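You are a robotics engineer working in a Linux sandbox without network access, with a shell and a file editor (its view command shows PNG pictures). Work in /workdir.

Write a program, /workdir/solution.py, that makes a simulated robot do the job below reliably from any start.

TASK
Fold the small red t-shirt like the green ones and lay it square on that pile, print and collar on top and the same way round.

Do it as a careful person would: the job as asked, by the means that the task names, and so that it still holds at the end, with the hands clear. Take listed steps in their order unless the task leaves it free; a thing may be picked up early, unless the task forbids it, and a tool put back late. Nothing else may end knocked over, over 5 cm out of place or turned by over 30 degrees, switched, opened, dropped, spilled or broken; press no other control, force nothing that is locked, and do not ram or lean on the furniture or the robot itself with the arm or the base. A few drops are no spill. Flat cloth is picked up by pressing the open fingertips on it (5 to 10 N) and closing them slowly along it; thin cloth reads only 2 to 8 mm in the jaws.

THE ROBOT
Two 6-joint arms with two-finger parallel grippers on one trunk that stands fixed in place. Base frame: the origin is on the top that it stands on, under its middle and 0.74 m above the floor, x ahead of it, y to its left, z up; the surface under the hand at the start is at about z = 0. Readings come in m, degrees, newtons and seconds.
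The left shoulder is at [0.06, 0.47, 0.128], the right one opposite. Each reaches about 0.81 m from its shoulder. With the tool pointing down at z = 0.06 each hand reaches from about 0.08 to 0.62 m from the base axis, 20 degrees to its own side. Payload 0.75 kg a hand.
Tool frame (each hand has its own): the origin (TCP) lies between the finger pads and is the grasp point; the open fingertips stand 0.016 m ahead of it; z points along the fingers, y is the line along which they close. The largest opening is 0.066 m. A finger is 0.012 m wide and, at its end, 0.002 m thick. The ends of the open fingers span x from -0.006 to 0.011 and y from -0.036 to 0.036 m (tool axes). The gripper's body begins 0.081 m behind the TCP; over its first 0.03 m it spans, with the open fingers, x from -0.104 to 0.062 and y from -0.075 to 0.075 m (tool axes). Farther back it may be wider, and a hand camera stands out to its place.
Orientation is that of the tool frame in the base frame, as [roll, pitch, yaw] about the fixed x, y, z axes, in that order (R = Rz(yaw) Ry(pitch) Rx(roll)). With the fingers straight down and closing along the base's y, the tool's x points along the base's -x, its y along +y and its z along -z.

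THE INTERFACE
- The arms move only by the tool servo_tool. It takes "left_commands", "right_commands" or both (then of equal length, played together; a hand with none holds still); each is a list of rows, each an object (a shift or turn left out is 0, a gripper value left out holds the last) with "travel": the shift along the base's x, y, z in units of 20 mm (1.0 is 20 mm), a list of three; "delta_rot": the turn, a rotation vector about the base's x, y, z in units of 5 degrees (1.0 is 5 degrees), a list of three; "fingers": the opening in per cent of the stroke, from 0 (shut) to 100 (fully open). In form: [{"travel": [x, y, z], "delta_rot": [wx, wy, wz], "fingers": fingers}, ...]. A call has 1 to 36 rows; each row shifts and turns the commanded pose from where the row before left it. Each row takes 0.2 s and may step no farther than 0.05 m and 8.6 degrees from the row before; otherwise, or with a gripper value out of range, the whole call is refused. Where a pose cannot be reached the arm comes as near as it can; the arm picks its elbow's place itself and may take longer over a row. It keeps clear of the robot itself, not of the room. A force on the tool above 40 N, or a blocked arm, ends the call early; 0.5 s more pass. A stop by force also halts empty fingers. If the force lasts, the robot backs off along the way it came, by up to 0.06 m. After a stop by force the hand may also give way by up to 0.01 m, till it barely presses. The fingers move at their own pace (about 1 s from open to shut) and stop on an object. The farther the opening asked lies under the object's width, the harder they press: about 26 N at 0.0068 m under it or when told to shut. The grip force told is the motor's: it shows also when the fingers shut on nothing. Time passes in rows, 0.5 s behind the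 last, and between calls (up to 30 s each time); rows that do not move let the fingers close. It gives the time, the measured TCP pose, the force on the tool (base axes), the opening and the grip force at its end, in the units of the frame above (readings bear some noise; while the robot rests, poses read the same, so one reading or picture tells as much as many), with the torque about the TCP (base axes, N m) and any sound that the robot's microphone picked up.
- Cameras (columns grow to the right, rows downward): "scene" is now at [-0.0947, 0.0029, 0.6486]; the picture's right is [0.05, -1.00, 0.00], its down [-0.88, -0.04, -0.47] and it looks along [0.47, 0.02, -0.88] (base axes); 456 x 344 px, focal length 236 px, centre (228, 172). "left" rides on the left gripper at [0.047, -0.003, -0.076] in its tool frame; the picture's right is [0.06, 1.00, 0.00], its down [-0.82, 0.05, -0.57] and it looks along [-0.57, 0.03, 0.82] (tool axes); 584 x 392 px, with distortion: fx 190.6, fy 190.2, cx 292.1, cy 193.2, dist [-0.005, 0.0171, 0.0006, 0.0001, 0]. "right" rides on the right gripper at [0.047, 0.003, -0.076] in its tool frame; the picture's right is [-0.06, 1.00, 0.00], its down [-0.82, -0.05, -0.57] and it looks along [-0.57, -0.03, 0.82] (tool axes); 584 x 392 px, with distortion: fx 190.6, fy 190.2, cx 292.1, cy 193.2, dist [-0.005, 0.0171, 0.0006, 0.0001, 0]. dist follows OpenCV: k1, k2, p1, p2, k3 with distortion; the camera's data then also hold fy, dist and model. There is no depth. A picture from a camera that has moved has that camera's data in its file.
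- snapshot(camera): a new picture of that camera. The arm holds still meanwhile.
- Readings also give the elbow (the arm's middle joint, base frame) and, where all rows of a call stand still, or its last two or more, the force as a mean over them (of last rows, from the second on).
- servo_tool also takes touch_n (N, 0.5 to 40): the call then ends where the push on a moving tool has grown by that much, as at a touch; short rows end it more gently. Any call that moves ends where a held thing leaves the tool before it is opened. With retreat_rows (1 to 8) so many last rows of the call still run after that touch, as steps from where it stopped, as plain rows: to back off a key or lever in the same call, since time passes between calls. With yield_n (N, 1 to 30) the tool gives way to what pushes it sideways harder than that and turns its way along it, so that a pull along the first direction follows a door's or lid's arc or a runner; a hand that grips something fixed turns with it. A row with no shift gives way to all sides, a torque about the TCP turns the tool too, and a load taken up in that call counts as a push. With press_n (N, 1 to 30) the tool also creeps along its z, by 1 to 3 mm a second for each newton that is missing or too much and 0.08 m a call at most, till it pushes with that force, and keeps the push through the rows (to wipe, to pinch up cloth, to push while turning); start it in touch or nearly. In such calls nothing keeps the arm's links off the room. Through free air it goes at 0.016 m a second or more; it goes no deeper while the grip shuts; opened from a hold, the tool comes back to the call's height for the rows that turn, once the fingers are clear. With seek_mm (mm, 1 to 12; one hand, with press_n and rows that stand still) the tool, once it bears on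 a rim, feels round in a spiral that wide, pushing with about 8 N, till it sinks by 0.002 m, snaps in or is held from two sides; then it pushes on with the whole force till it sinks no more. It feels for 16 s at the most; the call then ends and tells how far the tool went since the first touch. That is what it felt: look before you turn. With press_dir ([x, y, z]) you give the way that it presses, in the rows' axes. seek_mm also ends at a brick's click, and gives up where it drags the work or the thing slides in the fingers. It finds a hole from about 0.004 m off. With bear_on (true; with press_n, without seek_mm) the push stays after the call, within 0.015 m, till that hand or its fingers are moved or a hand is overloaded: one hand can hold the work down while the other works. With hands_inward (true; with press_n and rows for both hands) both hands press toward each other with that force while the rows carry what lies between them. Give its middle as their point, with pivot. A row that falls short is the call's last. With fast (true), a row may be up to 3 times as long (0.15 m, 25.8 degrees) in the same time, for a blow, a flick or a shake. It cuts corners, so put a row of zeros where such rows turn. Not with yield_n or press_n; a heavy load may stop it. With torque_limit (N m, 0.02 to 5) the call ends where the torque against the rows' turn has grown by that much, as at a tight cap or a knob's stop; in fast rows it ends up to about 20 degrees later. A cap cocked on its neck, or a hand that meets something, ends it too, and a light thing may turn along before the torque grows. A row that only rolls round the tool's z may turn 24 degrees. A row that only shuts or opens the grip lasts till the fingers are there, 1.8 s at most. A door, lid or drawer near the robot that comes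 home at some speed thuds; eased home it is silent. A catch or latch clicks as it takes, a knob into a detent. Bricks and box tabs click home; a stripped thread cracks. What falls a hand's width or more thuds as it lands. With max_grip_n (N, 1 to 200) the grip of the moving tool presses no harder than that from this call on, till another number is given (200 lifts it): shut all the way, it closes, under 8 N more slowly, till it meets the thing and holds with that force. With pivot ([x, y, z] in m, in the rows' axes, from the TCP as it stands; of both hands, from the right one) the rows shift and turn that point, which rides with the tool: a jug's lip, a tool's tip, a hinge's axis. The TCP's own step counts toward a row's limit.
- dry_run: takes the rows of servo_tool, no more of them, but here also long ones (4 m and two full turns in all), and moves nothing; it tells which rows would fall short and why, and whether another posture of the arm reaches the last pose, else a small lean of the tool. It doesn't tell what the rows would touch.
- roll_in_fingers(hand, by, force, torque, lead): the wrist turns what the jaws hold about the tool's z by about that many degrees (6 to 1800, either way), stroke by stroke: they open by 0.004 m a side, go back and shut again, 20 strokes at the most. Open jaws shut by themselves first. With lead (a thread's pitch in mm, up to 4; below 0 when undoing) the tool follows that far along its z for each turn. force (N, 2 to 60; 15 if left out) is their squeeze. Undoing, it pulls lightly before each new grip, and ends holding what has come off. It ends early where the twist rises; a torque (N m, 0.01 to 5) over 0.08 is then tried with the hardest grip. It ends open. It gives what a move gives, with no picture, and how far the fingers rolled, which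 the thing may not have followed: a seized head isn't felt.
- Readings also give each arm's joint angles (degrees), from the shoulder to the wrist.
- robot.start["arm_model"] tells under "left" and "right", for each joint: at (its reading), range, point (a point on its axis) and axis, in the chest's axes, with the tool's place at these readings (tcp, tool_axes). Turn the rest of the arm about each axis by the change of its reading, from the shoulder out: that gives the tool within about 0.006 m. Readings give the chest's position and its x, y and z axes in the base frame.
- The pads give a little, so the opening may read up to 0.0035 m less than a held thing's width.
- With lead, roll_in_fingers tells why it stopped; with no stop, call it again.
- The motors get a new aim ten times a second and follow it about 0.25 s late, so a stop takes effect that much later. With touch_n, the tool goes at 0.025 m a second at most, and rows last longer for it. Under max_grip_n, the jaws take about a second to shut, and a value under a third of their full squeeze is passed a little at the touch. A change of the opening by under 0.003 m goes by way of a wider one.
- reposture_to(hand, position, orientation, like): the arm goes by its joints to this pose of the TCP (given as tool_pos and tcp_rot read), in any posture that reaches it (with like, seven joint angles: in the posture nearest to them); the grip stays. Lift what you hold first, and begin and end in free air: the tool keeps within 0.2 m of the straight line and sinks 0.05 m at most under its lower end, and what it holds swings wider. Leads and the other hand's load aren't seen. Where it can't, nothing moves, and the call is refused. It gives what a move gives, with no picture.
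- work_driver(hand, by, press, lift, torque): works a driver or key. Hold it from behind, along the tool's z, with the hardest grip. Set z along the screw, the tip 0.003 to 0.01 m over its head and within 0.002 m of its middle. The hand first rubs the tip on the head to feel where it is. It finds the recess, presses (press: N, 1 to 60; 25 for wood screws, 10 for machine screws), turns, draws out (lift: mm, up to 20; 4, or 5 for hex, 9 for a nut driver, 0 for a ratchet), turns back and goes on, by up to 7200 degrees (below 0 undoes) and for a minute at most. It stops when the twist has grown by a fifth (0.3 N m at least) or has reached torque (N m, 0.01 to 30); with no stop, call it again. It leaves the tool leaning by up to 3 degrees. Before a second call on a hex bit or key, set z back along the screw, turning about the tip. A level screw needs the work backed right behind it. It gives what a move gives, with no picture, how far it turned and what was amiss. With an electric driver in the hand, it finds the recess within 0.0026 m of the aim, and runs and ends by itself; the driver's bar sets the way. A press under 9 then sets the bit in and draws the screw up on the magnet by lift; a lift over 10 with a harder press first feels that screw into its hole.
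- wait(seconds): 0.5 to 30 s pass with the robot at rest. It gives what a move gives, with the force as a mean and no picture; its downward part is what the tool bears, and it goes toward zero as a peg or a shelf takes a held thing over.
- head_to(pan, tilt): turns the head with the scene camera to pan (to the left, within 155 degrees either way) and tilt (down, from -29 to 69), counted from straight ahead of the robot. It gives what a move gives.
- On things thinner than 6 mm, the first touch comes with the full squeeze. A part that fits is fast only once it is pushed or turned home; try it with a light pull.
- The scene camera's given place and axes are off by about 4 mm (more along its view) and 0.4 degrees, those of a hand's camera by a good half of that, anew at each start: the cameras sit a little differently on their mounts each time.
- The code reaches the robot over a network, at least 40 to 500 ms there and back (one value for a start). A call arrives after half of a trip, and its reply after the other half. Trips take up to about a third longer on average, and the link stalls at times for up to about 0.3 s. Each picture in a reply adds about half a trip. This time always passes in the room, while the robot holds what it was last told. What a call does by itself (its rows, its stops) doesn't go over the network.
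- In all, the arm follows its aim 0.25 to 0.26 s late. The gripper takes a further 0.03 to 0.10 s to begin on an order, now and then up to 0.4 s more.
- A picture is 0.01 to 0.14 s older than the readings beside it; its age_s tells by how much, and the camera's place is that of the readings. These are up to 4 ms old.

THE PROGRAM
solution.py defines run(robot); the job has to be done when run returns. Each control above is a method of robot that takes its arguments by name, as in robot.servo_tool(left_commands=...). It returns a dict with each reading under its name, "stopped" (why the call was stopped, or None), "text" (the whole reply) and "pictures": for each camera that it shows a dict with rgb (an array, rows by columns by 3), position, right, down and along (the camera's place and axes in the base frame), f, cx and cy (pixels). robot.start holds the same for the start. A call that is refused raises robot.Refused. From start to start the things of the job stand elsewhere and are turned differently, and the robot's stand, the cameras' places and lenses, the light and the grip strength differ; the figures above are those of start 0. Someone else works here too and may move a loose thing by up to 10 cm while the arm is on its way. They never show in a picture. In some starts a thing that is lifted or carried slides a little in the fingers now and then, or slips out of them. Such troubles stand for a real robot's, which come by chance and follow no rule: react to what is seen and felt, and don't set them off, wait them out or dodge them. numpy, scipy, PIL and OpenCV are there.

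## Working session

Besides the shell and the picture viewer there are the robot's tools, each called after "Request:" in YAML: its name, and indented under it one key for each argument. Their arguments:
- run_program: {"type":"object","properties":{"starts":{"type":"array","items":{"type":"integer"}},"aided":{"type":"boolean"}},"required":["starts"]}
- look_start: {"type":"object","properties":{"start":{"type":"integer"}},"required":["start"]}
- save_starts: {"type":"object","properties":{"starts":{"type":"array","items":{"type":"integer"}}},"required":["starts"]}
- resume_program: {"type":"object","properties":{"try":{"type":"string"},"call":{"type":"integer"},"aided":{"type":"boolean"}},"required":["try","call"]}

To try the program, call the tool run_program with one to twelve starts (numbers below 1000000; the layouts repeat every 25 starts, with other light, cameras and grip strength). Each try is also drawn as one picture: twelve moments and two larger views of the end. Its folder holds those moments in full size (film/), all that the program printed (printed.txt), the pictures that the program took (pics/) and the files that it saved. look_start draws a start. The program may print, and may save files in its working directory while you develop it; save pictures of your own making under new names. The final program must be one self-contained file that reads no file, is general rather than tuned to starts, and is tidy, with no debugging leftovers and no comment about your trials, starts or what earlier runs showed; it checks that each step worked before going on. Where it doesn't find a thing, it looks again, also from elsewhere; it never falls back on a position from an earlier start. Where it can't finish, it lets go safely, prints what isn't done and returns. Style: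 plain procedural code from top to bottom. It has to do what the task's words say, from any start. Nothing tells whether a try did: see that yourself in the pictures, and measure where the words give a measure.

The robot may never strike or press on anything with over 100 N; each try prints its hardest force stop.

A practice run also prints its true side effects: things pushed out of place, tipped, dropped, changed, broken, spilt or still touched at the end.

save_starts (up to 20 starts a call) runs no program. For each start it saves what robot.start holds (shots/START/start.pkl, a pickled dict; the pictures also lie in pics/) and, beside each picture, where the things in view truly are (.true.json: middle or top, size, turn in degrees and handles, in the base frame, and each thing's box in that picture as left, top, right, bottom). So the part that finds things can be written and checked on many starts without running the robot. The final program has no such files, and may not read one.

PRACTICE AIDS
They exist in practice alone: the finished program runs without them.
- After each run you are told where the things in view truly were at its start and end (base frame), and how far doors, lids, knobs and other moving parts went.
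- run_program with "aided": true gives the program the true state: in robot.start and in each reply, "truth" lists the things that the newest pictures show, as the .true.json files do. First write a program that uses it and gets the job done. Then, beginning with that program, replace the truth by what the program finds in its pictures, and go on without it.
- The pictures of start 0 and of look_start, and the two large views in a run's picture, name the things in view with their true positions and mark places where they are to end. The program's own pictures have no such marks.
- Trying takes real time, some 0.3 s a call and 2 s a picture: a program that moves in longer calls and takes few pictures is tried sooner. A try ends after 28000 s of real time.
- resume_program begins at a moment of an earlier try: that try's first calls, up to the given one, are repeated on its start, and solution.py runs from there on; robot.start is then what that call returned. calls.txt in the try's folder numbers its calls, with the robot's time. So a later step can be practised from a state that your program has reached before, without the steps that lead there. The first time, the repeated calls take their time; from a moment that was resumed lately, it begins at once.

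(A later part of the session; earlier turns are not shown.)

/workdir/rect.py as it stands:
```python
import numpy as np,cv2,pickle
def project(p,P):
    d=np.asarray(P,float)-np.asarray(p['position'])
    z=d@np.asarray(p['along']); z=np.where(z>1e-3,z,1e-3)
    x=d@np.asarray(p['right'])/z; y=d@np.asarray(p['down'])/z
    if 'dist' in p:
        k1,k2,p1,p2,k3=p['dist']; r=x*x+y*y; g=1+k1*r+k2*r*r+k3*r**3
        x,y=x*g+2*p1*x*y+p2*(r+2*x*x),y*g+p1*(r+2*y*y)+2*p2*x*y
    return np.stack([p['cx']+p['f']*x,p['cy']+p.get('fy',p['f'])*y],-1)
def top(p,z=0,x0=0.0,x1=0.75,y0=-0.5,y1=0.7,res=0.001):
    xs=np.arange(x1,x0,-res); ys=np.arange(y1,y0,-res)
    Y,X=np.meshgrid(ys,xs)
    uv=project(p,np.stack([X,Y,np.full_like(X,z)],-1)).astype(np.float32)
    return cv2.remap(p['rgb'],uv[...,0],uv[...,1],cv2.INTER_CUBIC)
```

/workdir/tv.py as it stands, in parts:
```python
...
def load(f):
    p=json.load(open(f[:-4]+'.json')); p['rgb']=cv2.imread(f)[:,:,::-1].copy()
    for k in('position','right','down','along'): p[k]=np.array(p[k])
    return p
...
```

```bash
cd /workdir && for k in 1 5 8 9; do echo == $k; grep -E "^(variant|sideways|PINCH|HELD|FLAT|STRIP|PACK|PILE|END|radius|nominal|track)|force|Force" runs/006_start$k/log.txt | cut -c1-230; done; cat rv.py
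```

```text
== 1
variant 1 {'bite': 0.026, 'lay': 40, 'force': 7, 'arc': 0.85, 'tilt': (5, 1), 'spots': 0, 'edge': 'fold'}
sideways -1 [-0.025 -0.045 -1.431] 0.04
FLAT [ 0.344 -0.074] ang -88.0 {'height': 0.002, 'length': 0.438, 'half_width': 0.164, 'span': 0.507, 'cuff': 0.326, 'asymmetry': 0.004}
PINCH [2.9, 2.7]
track [0.008 0.    0.   ] [ 0.02   0.005 -0.005] 185 1.0
nominal [np.float64(0.128), np.float64(0.047)]
radius 0.124
radius 0.044
HELD False [2.7, 2.7]
track [0. 0. 0.] [ 0.02   0.005 -0.006] 174 1.0
PINCH [1.9, 2.1]
track [-0.008 -0.     0.   ] [-0.005  0.003 -0.006] 220 0.98
nominal [np.float64(0.12), np.float64(0.041)]
radius 0.134
radius 0.052
HELD True [1.9, 2.1]
STRIP [ 0.36 -0.06] ang -90.8 {'length': 0.439, 'width': 0.192}
STRIP [0.359 0.041] ang -0.1 {'length': 0.44, 'width': 0.184}
#68 servo_tool t=128.4 real=594 | l n=6 tip [155  95  14] lag [ 2 -4 16] F [0.6, -2.3, -1.2] w 40.9 | r n=6 tip [153 -16  15] lag [-1  4 17] F [-0.4, 0.9, -0.1] w 40.7 stops so far: 1, the hardest at 40 N stopped in row 6 (right h
PINCH [6.1000000000000005, 11.0]
STRIP [0.356 0.042] ang -0.7 {'length': 0.423, 'width': 0.187}
#84 servo_tool t=155.5 real=715 | l n=6 tip [161  92  12] lag [ 2 -2 14] F [0.1, -0.5, 1.2] w 41.4 | r n=6 tip [162  -9  15] lag [ 3  4 17] F [-0.3, -0.3, 1.2] w 40.5 stops so far: 2, the hardest at 40 N stopped in row 6 (right ha
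PINCH [5.1000000000000005, 6.1000000000000005]
track [-0.008  0.     0.   ] [-0.005  0.    -0.   ] 144 1.0
nominal [np.float64(0.174), np.float64(0.169)]
radius 0.187
radius 0.181
HELD True [4.7, 4.6]
PACK [0.457 0.04 ] ang -1.6 {'height': 0.01, 'length': 0.212, 'width': 0.182}
PILE [0.317 0.44 ] ang -10.6 {'height': 0.022, 'length': 0.213, 'width': 0.179, 'top': 0.042}
PINCH [6.7]
END [0.341 0.451] ang -19.6 {'height': 0.052, 'length': 0.222, 'width': 0.203}
== 5
variant 5 {'bite': 0.026, 'lay': 40, 'force': 7, 'arc': 0.85, 'tilt': (4, 4), 'spots': 1, 'edge': 'fold'}
sideways 1 [-0.046  0.028  1.806] 0.066
FLAT [0.344 0.1  ] ang 85.0 {'height': 0.002, 'length': 0.412, 'half_width': 0.149, 'span': 0.473, 'cuff': 0.31, 'asymmetry': 0.012}
PINCH [1.9, 3.8]
track [ 0.008 -0.001  0.   ] [ 0.    -0.001  0.   ] 247 0.89
nominal [np.float64(0.115), np.float64(0.043)]
radius 0.132
radius 0.056
HELD True [1.9, 3.0]
track [0. 0. 0.] [ 0.    -0.001  0.   ] 229 0.91
PINCH [2.7, 1.9]
track [-0.008  0.001  0.   ] [-0.01   0.003 -0.009] 154 0.92
nominal [np.float64(0.1), np.float64(0.023)]
radius 0.104
radius 0.031
HELD True [2.7, 1.6]
STRIP [0.338 0.094] ang 83.4 {'length': 0.428, 'width': 0.19}
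STRIP [0.331 0.048] ang 3.0 {'length': 0.433, 'width': 0.186}
PINCH [6.5, 4.1000000000000005]
track [-0.008 -0.     0.   ] [-0.008  0.001  0.001] 107 1.0
nominal [np.float64(0.181), np.float64(0.172)]
radius 0.187
radius 0.182
HELD True [4.1000000000000005, 3.8]
PACK [0.428 0.05 ] ang 2.1 {'height': 0.01, 'length': 0.216, 'width': 0.189}
PILE [0.289 0.533] ang 9.7 {'height': 0.022, 'length': 0.206, 'width': 0.176, 'top': 0.042}
PINCH [6.2]
END [0.31  0.532] ang 10.6 {'height': 0.052, 'length': 0.22, 'width': 0.185}
== 8
variant 8 {'bite': 0.026, 'lay': 40, 'force': 7, 'arc': 0.7, 'tilt': (4, 4), 'spots': 2, 'edge': 'collar'}
sideways -1 [-0.056 -0.094 -1.85 ] 0.061
FLAT [ 0.328 -0.065] ang -87.0 {'height': 0.002, 'length': 0.438, 'half_width': 0.161, 'span': 0.503, 'cuff': 0.329, 'asymmetry': 0.002}
PINCH [2.7, 2.4]
track [0.008 0.    0.   ] [ 0.009  0.001 -0.005] 164 1.0
nominal [np.float64(0.123), np.float64(0.047)]
radius 0.131
radius 0.054
HELD True [2.4, 2.2]
track [0. 0. 0.] [0.008 0.003 0.001] 156 1.0
PINCH [3.5, 3.6]
track [-0.008 -0.     0.   ] [-0.011  0.002 -0.014] 188 1.0
nominal [np.float64(0.119), np.float64(0.039)]
radius 0.117
radius 0.043
HELD True [3.4, 3.2]
STRIP [ 0.327 -0.058] ang -88.4 {'length': 0.44, 'width': 0.19}
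STRIP [0.367 0.043] ang -4.7 {'length': 0.434, 'width': 0.184}
PINCH [5.7, 5.5]
STRIP [0.361 0.044] ang -4.7 {'length': 0.424, 'width': 0.186}
PINCH [7.1000000000000005, 6.2]
track [-0.008  0.001  0.   ] [-0.003 -0.     0.016] 129 1.0
nominal [np.float64(0.176), np.float64(0.176)]
radius 0.189
radius 0.19
HELD True [4.1000000000000005, 4.1000000000000005]
PACK [0.466 0.038] ang -2.7 {'height': 0.01, 'length': 0.213, 'width': 0.184}
PILE [0.3   0.414] ang -31.6 {'height': 0.022, 'length': 0.219, 'width': 0.185, 'top': 0.042}
PINCH [2.4]
END [0.251 0.319] ang -80.1 {'height': 0.052, 'length': 0.295, 'width': 0.195}
== 9
variant 9 {'bite': 0.026, 'lay': 40, 'force': 7, 'arc': 0.7, 'tilt': (7, -1), 'spots': 2, 'edge': 'fold'}
sideways -1 [ 0.016 -0.012 -1.536] 0.039
FLAT [ 0.338 -0.073] ang -87.5 {'height': 0.002, 'length': 0.437, 'half_width': 0.162, 'span': 0.505, 'cuff': 0.327, 'asymmetry': 0.002}
PINCH [1.9, 1.9]
track [0.008 0.    0.   ] [0.01  0.003 0.   ] 187 1.0
nominal [np.float64(0.124), np.float64(0.047)]
radius 0.131
radius 0.056
HELD False [1.9, 1.9]
track [0. 0. 0.] [0.01  0.003 0.001] 174 1.0
PINCH [1.9, 1.9]
track [-0.008 -0.     0.   ] [-0.003  0.002 -0.008] 225 1.0
nominal [np.float64(0.122), np.float64(0.038)]
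radius 0.135
radius 0.053
HELD True [1.9, 1.9]
STRIP [ 0.353 -0.064] ang -88.2 {'length': 0.433, 'width': 0.201}
STRIP [0.365 0.038] ang -1.9 {'length': 0.435, 'width': 0.192}
PINCH [5.8999999999999995, 6.3]
track [-0.008  0.     0.   ] [-0.01   0.001 -0.013] 152 1.0
nominal [np.float64(0.18), np.float64(0.182)]
radius 0.187
radius 0.187
HELD True [5.2, 4.1000000000000005]
PACK [0.469 0.032] ang -1.8 {'height': 0.01, 'length': 0.208, 'width': 0.193}
PILE [0.301 0.324] ang -2.0 {'height': 0.022, 'length': 0.208, 'width': 0.173, 'top': 0.042}
PINCH [7.0]
END [0.315 0.326] ang -24.2 {'height': 0.052, 'length': 0.231, 'width': 0.19}
# rv.py cols run start:call,call ... [box=x0,x1,y0,y1,z]; 'p' = parked scene pictures, 'h' = hand pictures
import sys,pickle,cv2,numpy as np
from rect import *
n=int(sys.argv[1]); run=sys.argv[2]; box=[0.05,0.68,-0.32,0.38,0.004]; ims=[]; W=1600//n; crop=None
for a in sys.argv[3:]:
    if a.startswith('box='): box=[float(x) for x in a[4:].split(',')]; continue
    if a.startswith('crop='): crop=[int(x) for x in a[5:].split(',')]; continue
    if a.startswith('run='): run=a[4:]; continue
    s,cs=a.split(':'); R=pickle.load(open(f'runs/{run}_start{s}/rec.pkl','rb'))
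    sel=[]
    for c in cs.split(','):
        if c[0]=='p': 
            q=[r for r in R if r[1]=='scene' and r[3]['left_tool_pos'][2]>0.27 and r[3]['right_tool_pos'][2]>0.27]
            sel+=q if c=='p' else [q[int(c[1:])]] if -len(q)<=int(c[1:])<len(q) else [None]
        elif c[0]=='-': sel.append(R[int(c)])
        else: sel+=[r for r in R if r[0]==int(c)]
    for r in sel:
        H=int(W*(box[1]-box[0])/(box[3]-box[2]))
        if r is None: ims.append(np.zeros((H,W,3),np.uint8)); continue
        if r[1]=='scene' and crop: i=r[2]['rgb'][crop[2]:crop[3],crop[0]:crop[1]]
        elif r[1]=='scene': i=top(r[2],box[4],*box[:4],res=(box[3]-box[2])/W)
        else: 
            w=min(292,int(196*W/H)); i=r[2]['rgb'][:,292-w:292+w]
        i=cv2.resize(np.clip(i[:,:,::-1]*1.25,0,255).astype(np.uint8),(W,H),interpolation=cv2.INTER_CUBIC)
        cv2.putText(i,f's{s} #{r[0]} {r[1]}',(5,16),0,0.5,(0,255,255),1); ims.append(i)
while len(ims)%n: ims.append(ims[0]*0)
cv2.imwrite('/workdir/pics/m.png',np.vstack([np.hstack(ims[i:i+n]) for i in range(0,len(ims),n)]))
```

View /workdir/runs/006_start5/film.png

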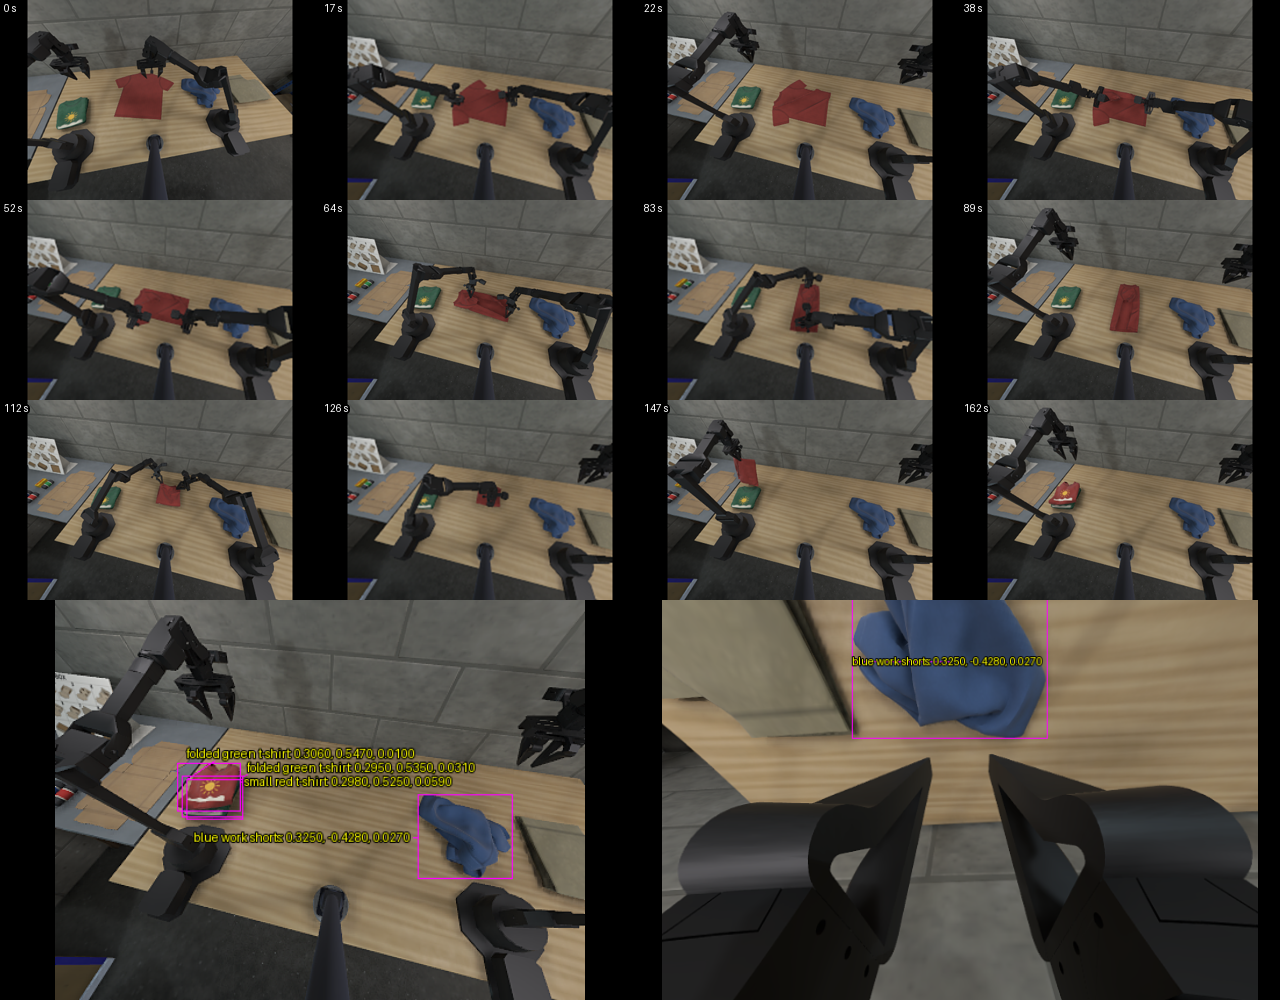

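```bash
cd /workdir && python3 rv.py 6 006 1:p1,p2,p3,p4,p-2,-1 5:p1,p2,p3,p4,p-2,-1 8:p1,p2,p3,p4,p-2,-1 9:p1,p2,p3,p4,p-2,-1 box=0.05,0.68,-0.33,0.33,0.004
```

```text
(no output)
```

View /workdir/pics/m.png

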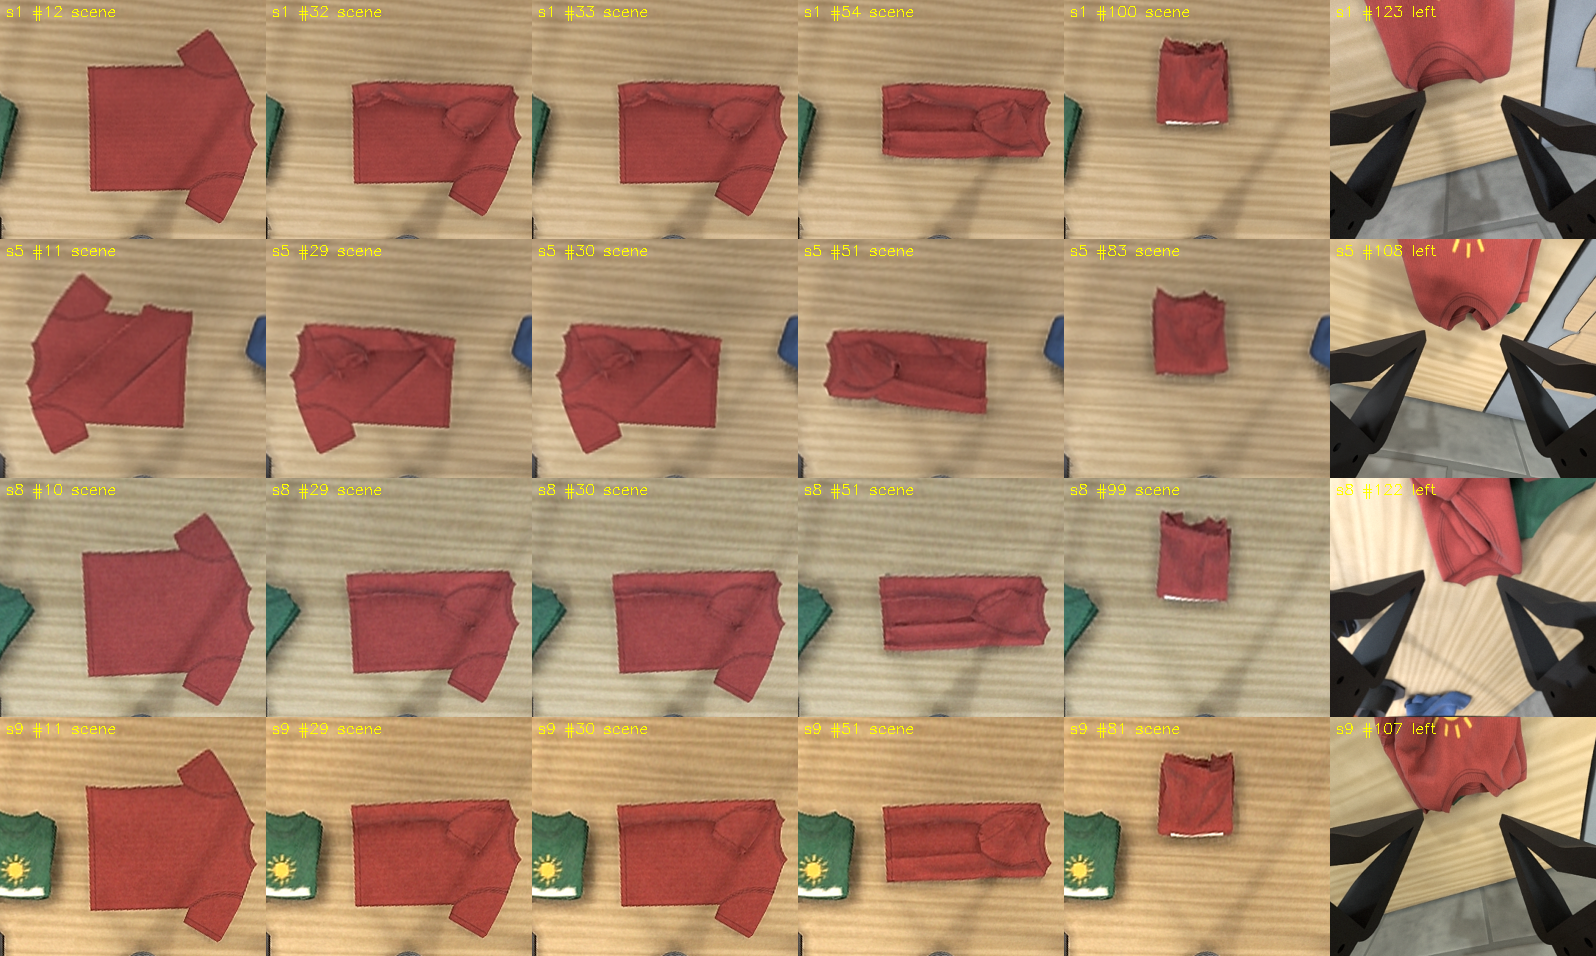

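```bash
cd /workdir && for k in 1 9; do echo == $k; sed -n '/^PILE/,$p' runs/006_start$k/log.txt | cut -c1-200; done; ls runs/006_start1/film
```

```text
== 1
PILE [0.317 0.44 ] ang -10.6 {'height': 0.022, 'length': 0.213, 'width': 0.179, 'top': 0.042}
#101 servo_tool t=189.0 real=909 | l n=18 tip [370  39  68] lag [ 1 -3  3] F [0.6, -0.4, 1.9] w 48.5 stops so far: 2, the hardest at 40 N
#102 snapshot t=None real=910 left
hand_error left [ 6.6  8.  -1.7] [ 0.7 -2.  -0.4] 0.88
#103 servo_tool t=191.9 real=915 | l n=6 tip [365  35   5] lag [3 0 7] F [-0.2, 2.2, 13.6] w 48.8 stops so far: 2, the hardest at 40 N
#104 servo_tool t=193.1 real=923 | l n=1 tip [365  35   5] lag [3 0 2] F [-1.1, 1.8, 8.1] w 48.6 stops so far: 2, the hardest at 40 N
#105 snapshot t=None real=927 left
#106 servo_tool t=202.5 real=1000 | l n=10 tip [367  35   8] lag [5 0 5] F [-1.8, 5.3, 6.9] w 6.7 stops so far: 2, the hardest at 40 N
#107 snapshot t=None real=1007 left
PINCH [6.7]
#108 servo_tool t=206.3 real=1033 | l n=10 tip [522  27 178] lag [  2  -4 -19] F [7.0, -5.4, 1.6] w 6.1 stops so far: 2, the hardest at 40 N
#109 snapshot t=None real=1037 scene
#110 snapshot t=None real=1043 left
#111 servo_tool t=213.8 real=1087 | l n=26 tip [460 410 231] lag [ 5 -4 -6] F [5.9, -0.8, 1.9] w 4.9 stops so far: 2, the hardest at 40 N
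#112 snapshot t=None real=1091 scene
#113 snapshot t=None real=1098 left
#114 servo_tool t=217.4 real=1124 | l n=7 tip [340 432 149] lag [ 1 -4  0] F [4.6, -1.4, 1.4] w 4.9 stops so far: 2, the hardest at 40 N
#115 snapshot t=None real=1129 scene
#116 servo_tool t=220.4 real=1151 | l n=6 tip [254 449  68] lag [ 1 -2  4] F [3.1, -0.8, 1.2] w 4.9 stops so far: 2, the hardest at 40 N
#117 snapshot t=None real=1155 scene
#118 snapshot t=None real=1161 left
#119 servo_tool t=224.2 real=1181 | l n=7 tip [241 452 124] lag [-3 -2 -3] F [-0.9, -0.4, -2.1] w 39.5 stops so far: 2, the hardest at 40 N
#120 servo_tool t=228.6 real=1187 | l n=17 tip [380 418 298] lag [ 0 -2 -2] F [-3.3, 0.8, -4.0] w 39.5 | r n=17 tip [ 380 -416  302] lag [0 4 2] F [0.6, 0.3, 0.4] w 30.0 stops so far: 2, the hardest a
#121 snapshot t=None real=1188 scene
END [0.341 0.451] ang -19.6 {'height': 0.052, 'length': 0.222, 'width': 0.203}
#122 servo_tool t=231.9 real=1190 | l n=8 tip [418 421 163] lag [ 1 -4  3] F [0.2, -0.2, 2.2] w 65.5 stops so far: 2, the hardest at 40 N
#123 snapshot t=None real=1192 left
#124 servo_tool t=235.4 real=1194 | l n=9 tip [384 419 292] lag [ 4 -1 -8] F [0.0, 0.5, -2.7] w 65.5 | r n=9 tip [ 380 -416  302] lag [0 4 2] F [0.3, -0.2, 0.5] w 30.0 stops so far: 2, the hardest at 
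== 9
PILE [0.301 0.324] ang -2.0 {'height': 0.022, 'length': 0.208, 'width': 0.173, 'top': 0.042}
#82 servo_tool t=147.2 real=610 | l n=18 tip [384  32  83] lag [ 1 -2 18] F [1.0, 0.5, 1.4] w 48.8
#83 snapshot t=None real=611 left
hand_error left [  5.4  12.3 -15.3] [-0.8 -1.6 -0. ] 0.86
#84 servo_tool t=149.8 real=616 | l n=6 tip [382  24  14] lag [ 4  1 16] F [-0.9, 1.8, 0.8] w 48.8
#85 servo_tool t=150.9 real=622 | l n=1 tip [382  23  10] lag [ 4  1 17] F [-0.1, 1.0, 1.3] w 48.8
#86 servo_tool t=152.0 real=630 | l n=1 tip [382  22   7] lag [ 4  0 18] F [-0.2, -0.1, 3.1] w 48.8
#87 servo_tool t=153.1 real=637 | l n=1 tip [382  22   5] lag [ 4  0 19] F [-0.4, 0.9, 4.5] w 48.8
#88 servo_tool t=154.2 real=646 | l n=1 tip [382  22   4] lag [ 4 -1 21] F [1.1, -0.5, 5.9] w 48.8
#89 snapshot t=None real=650 left
#90 servo_tool t=162.7 real=721 | l n=10 tip [386  23   7] lag [ 8  0 23] F [1.5, 1.4, 9.0] w 7.0
#91 snapshot t=None real=727 left
PINCH [7.0]
#92 servo_tool t=166.3 real=755 | l n=11 tip [535  17 197] lag [ 0 -1  4] F [-4.6, 5.2, -3.4] w 6.7
#93 snapshot t=None real=758 scene
#94 snapshot t=None real=763 left
#95 servo_tool t=173.6 real=808 | l n=26 tip [445 315 242] lag [ 5 -4  8] F [6.2, -2.8, 2.4] w 6.3
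#96 snapshot t=None real=811 scene
#97 snapshot t=None real=815 left
#98 servo_tool t=177.0 real=831 | l n=7 tip [327 322 161] lag [ 2 -2 14] F [3.3, -1.7, 0.0] w 6.3
#99 snapshot t=None real=835 scene
#100 servo_tool t=179.9 real=857 | l n=6 tip [240 326  82] lag [ 1 -1 18] F [2.9, -2.5, 0.5] w 6.3
#101 snapshot t=None real=862 scene
#102 snapshot t=None real=869 left
#103 servo_tool t=188.1 real=912 | l n=7 tip [229 329 140] lag [ 0  2 13] F [1.4, 0.9, -1.9] w 40.3
#104 servo_tool t=192.4 real=920 | l n=17 tip [381 418 314] lag [ 1 -2 14] F [-2.3, 0.4, -1.9] w 40.3 | r n=17 tip [ 384 -420  303] lag [4 0 3] F [-0.5, 0.4, -0.2] w 30.3
#105 snapshot t=None real=922 scene
END [0.315 0.326] ang -24.2 {'height': 0.052, 'length': 0.231, 'width': 0.19}
#106 servo_tool t=195.6 real=924 | l n=8 tip [390 293 179] lag [ 2  0 19] F [0.8, -0.2, 2.5] w 65.9
#107 snapshot t=None real=925 left
#108 servo_tool t=198.8 real=927 | l n=9 tip [385 416 311] lag [ 5 -4 11] F [-0.6, 0.8, -2.0] w 65.9 | r n=9 tip [ 384 -420  303] lag [4 0 3] F [1.0, 0.7, -0.9] w 30.3
00_0s.png
01_19s.png
02_37s.png
03_62s.png
04_73s.png
05_97s.png
06_112s.png
07_128s.png
08_155s.png
09_183s.png
10_214s.png
11_236s.png
```

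```bash
cd /workdir && python3 rv.py 5 006 1:107,110,113,118,123 crop=60,230,110,260 1:109,112,115,117,121 9:91,94,97,102,107 9:93,96,99,101,105; for k in 1 9; do grep -B4 -A1 "HELD False" runs/006_start$k/log.txt | cut -c1-250; done; grep "^#68\|^#84" runs/006_start1/log.txt
```

```text
nominal [np.float64(0.128), np.float64(0.047)]
radius 0.124
radius 0.044
#26 servo_tool t=52.6 real=267 | l n=14 tip [407 125  16] lag [-1  3 -6] F [3.2, -4.3, -2.0] w 2.7 | r n=14 tip [ 351 -162   69] lag [13 -1 39] F [3.3, 1.3, -0.5] w 2.7
HELD False [2.7, 2.7]
#27 snapshot t=None real=271 scene
nominal [np.float64(0.124), np.float64(0.047)]
radius 0.131
radius 0.056
#23 servo_tool t=42.3 real=193 | l n=14 tip [390 123  24] lag [12  4  6] F [2.8, -3.7, -1.3] w 1.9 | r n=14 tip [ 348 -165   66] lag [32  0 45] F [3.2, 1.2, -1.9] w 1.9
HELD False [1.9, 1.9]
#24 snapshot t=None real=196 scene
#68 servo_tool t=128.4 real=594 | l n=6 tip [155  95  14] lag [ 2 -4 16] F [0.6, -2.3, -1.2] w 40.9 | r n=6 tip [153 -16  15] lag [-1  4 17] F [-0.4, 0.9, -0.1] w 40.7 stops so far: 1, the hardest at 40 N stopped in row 6 (right hand): the force on the tool passed its limit at 40 N (the readings are from after the stop); the commanded pose is now the measured one
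#84 servo_tool t=155.5 real=715 | l n=6 tip [161  92  12] lag [ 2 -2 14] F [0.1, -0.5, 1.2] w 41.4 | r n=6 tip [162  -9  15] lag [ 3  4 17] F [-0.3, -0.3, 1.2] w 40.5 stops so far: 2, the hardest at 40 N stopped in row 6 (right hand): the force on the tool passed its limit at 40 N (the readings are from after the stop); the commanded pose is now the measured one
```

View /workdir/pics/m.png

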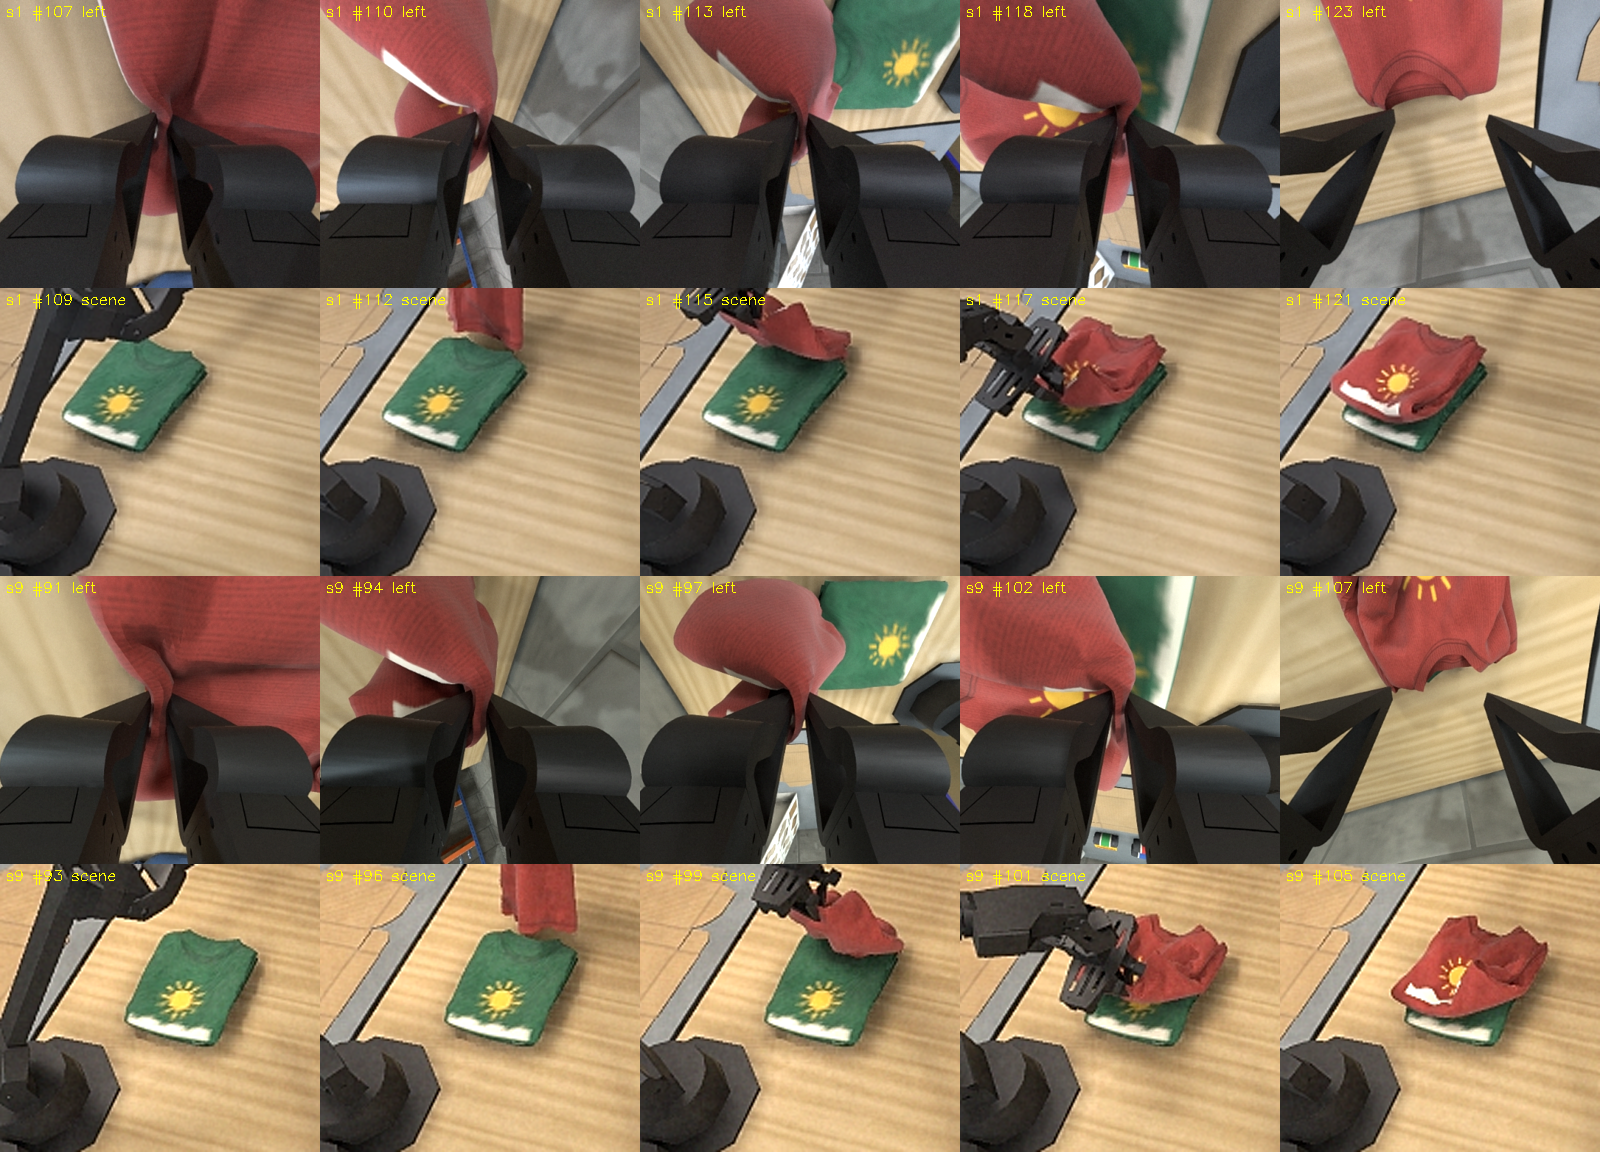

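```bash
cd /workdir && sed -n '/^#64/,/^#84/p' runs/006_start1/log.txt | cut -c1-210 | grep -v snapshot; echo; sed -n '/^#19/,/^#34/p' runs/006_start9/log.txt | cut -c1-210 | grep -v snapshot; python3 -c "
import pickle,numpy as np
for k,c in ((1,27),(9,24),(9,20),(8,24)):
    R=pickle.load(open(f'runs/006_start{k}/rec.pkl','rb'))
    for r in R:
        if r[0]==c: print(k,c,r[3]['left_joint angles'],r[3]['right_joint angles'],r[3]['right_tcp_rot'])
s=pickle.load(open('shots/0/start.pkl','rb')); print(s['arm_model']['left'])
"; python3 rv.py 6 006 0:p1 1:p1 2:p1 3:p1 4:p1 5:p1 6:p1 7:p1 8:p1 9:p1 10:p1 11:p1 box=-0.05,0.68,-0.36,0.36,0.004
```

```text
STRIP [0.359 0.041] ang -0.1 {'length': 0.44, 'width': 0.184}
#65 servo_tool t=124.7 real=583 | l n=18 tip [153  92  79] lag [ 2 -5 14] F [0.0, -1.4, 1.7] w 40.9 | r n=18 tip [155 -14  67] lag [-1  1  2] F [-0.9, 0.5, 1.7] w 40.7
hand_error left [-2.4 -2.2  4.5] [ 3.1 -1.8 -2. ] 0.92
hand_error right [  1.5   5.7 -11.7] [-4.  -2.2  2.7] 1.0
#68 servo_tool t=128.4 real=594 | l n=6 tip [155  95  14] lag [ 2 -4 16] F [0.6, -2.3, -1.2] w 40.9 | r n=6 tip [153 -16  15] lag [-1  4 17] F [-0.4, 0.9, -0.1] w 40.7 stops so far: 1, the hardest at 40 N stopp
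#69 servo_tool t=129.7 real=602 | l n=1 tip [154  94  13] lag [-1 -1  6] F [0.3, 2.2, 1.0] w 40.9 | r n=1 tip [153 -14  15] lag [0 2 6] F [-1.1, -6.2, 7.1] w 40.7 stops so far: 1, the hardest at 40 N
#70 servo_tool t=131.0 real=609 | l n=1 tip [155  92  12] lag [ 0 -3  9] F [-2.0, 12.1, 12.7] w 40.9 | r n=1 tip [153 -14  15] lag [0 2 5] F [-2.0, -6.7, 9.4] w 40.7 stops so far: 1, the hardest at 40 N
#71 servo_tool t=132.2 real=616 | l n=1 tip [155  93  12] lag [ 0 -3  4] F [1.0, -3.2, 2.5] w 40.7 | r n=1 tip [153 -14  15] lag [0 2 4] F [-2.0, -4.7, 7.2] w 40.9 stops so far: 1, the hardest at 40 N
#72 servo_tool t=133.3 real=623 | l n=1 tip [155  92  12] lag [ 0 -3  8] F [0.5, 3.7, 4.6] w 40.9 | r n=1 tip [153 -14  15] lag [0 2 3] F [-0.4, -5.0, 6.4] w 40.9 stops so far: 1, the hardest at 40 N
#75 servo_tool t=138.0 real=657 | l n=10 tip [156  90  14] lag [ 1 -5  9] F [0.5, -0.5, 0.7] w 6.1 | r n=10 tip [153 -13  17] lag [0 3 5] F [-0.1, 0.4, 1.5] w 11.0 stops so far: 1, the hardest at 40 N stopped i
PINCH [6.1000000000000005, 11.0]
#78 servo_tool t=141.2 real=684 | l n=2 tip [156  91  13] lag [ 0  1 -1] F [1.5, -0.5, 0.9] w 41.4 | r n=2 tip [154 -14  16] lag [ 2 -1  0] F [-0.3, -0.3, -0.2] w 40.5 stops so far: 1, the hardest at 40 N
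#79 servo_tool t=146.1 real=697 | l n=19 tip [381 418 300] lag [ 1 -2  0] F [-3.2, 0.4, -4.1] w 41.4 | r n=19 tip [ 379 -414  300] lag [-1  6  0] F [-5.1, -0.4, -3.6] w 40.7 stops so far: 1, the hardest at 40 N
STRIP [0.356 0.042] ang -0.7 {'length': 0.423, 'width': 0.187}
#81 servo_tool t=151.5 real=704 | l n=18 tip [163  97  70] lag [ 3 -3  5] F [-0.6, -0.2, 1.4] w 41.4 | r n=18 tip [164 -13  72] lag [ 1 -1  7] F [0.6, 0.6, 1.8] w 40.7 stops so far: 1, the hardest at 40 N
hand_error left [ 1.1  6.4 13.2] [ 4.  -1.5 -2. ] 0.85
hand_error right [ 3.8  1.  -8. ] [-3.8 -1.8  2.7] 0.93
#84 servo_tool t=155.5 real=715 | l n=6 tip [161  92  12] lag [ 2 -2 14] F [0.1, -0.5, 1.2] w 41.4 | r n=6 tip [162  -9  15] lag [ 3  4 17] F [-0.3, -0.3, 1.2] w 40.5 stops so far: 2, the hardest at 40 N stoppe

#19 servo_tool t=37.4 real=151 | l n=10 tip [491 124   3] lag [2 0 5] F [2.9, -1.9, 9.5] w 1.9 | r n=10 tip [ 577 -154    6] lag [-1  2  5] F [4.0, 0.9, 8.6] w 1.9
PINCH [1.9, 1.9]
track [0.008 0.    0.   ] [0.01  0.003 0.   ] 187 1.0
nominal [np.float64(0.124), np.float64(0.047)]
radius 0.131
radius 0.056
#23 servo_tool t=42.3 real=193 | l n=14 tip [390 123  24] lag [12  4  6] F [2.8, -3.7, -1.3] w 1.9 | r n=14 tip [ 348 -165   66] lag [32  0 45] F [3.2, 1.2, -1.9] w 1.9
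HELD False [1.9, 1.9]
#27 servo_tool t=46.3 real=216 | l n=7 tip [363 128  85] lag [ 3 -3  3] F [2.7, -3.8, -0.4] w 30.0 | r n=7 tip [ 332 -207  115] lag [2 2 3] F [4.2, 2.2, -1.2] w 30.3
#28 servo_tool t=50.9 real=220 | l n=18 tip [381 416 310] lag [ 1 -4 10] F [-3.6, 1.0, -4.7] w 30.0 | r n=18 tip [ 381 -418  304] lag [1 2 4] F [-3.4, -1.7, -2.9] w 30.3
track [0. 0. 0.] [0.01  0.003 0.001] 174 1.0
#31 servo_tool t=56.6 real=226 | l n=18 tip [192 119  79] lag [ 2 -3 14] F [-0.4, -0.8, 1.8] w 34.8 | r n=18 tip [ 120 -166   74] lag [1 0 9] F [0.1, 0.0, 1.3] w 35.2
hand_error right [3.6 5.7 1.4] [ 1.   3.7 -7.7] 1.0
hand_error left [ 3.3  7.5 -7.3] [-0.5  0.5 -1.9] 1.0
#34 servo_tool t=59.9 real=232 | l n=6 tip [190 112  12] lag [ 3 -2 14] F [0.6, -0.6, 1.1] w 34.8 | r n=6 tip [ 117 -171    6] lag [1 1 8] F [0.6, 0.7, 1.4] w 35.2
1 27 [52.4, 19.9, 0.0, 110.2, -40.5, 27.4, -6.8] [32.7, 3.3, 0.0, 137.6, 109.3, 29.9, -174.5] [-136.6, 38.6, -55.7]
9 24 [55.2, 18.6, 0.0, 109.5, -38.2, 33.1, -4.2] [33.1, 2.4, 0.0, 136.5, 99.7, 27.6, -173.9] [-135.9, 31.0, -49.4]
9 20 [35.6, 41.6, 0.0, 67.2, 8.8, 64.9, -53.1] [16.6, 51.9, 0.0, 60.6, 51.9, 65.8, -109.1] [-169.1, 46.5, -71.5]
8 24 [59.2, 18.7, 0.0, 113.8, -50.4, 31.7, 7.4] [45.0, -1.7, 0.0, 141.1, 117.6, 8.4, -175.7] [-142.4, 26.9, -64.7]
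{'at': [50.27, 8.29, 0.0, 69.82, -0.03, 102.79, 50.07], 'range': [[-175.0, 175.0], [-104.0, 70.0], [0.0, 0.0], [2.0, 178.0], [-175.0, 175.0], [-105.0, 126.0], [-175.0, 175.0]], 'point': [[0.06, 0.47, -0.048], [0.06, 0.47, 0.0], [0.06, 0.47, 0.0], [0.1253, 0.3914, 0.2883], [0.2504, 0.2409, 0.3295], [0.313, 0.1657, 0.3501], [0.3119, 0.167, 0.2454]], 'axis': [[0.0, 0.0, -1.0], [0.769, 0.6392, 0.0], [0.0, 0.0, 0.0], [0.769, 0.6392, 0.0], [-0.6255, 0.7525, -0.2061], [0.769, 0.6393, 0.0004], [0.0097, -0.0124, 0.9999]], 'slides': [False, False, False, False, False, False, False], 'tcp': [0.3111, 0.1681, 0.1504], 'tool_axes': [[-1.0, 0.0026, 0.0089], [0.0027, 0.9999, 0.0123], [-0.0089, 0.0124, -0.9999]]}
```

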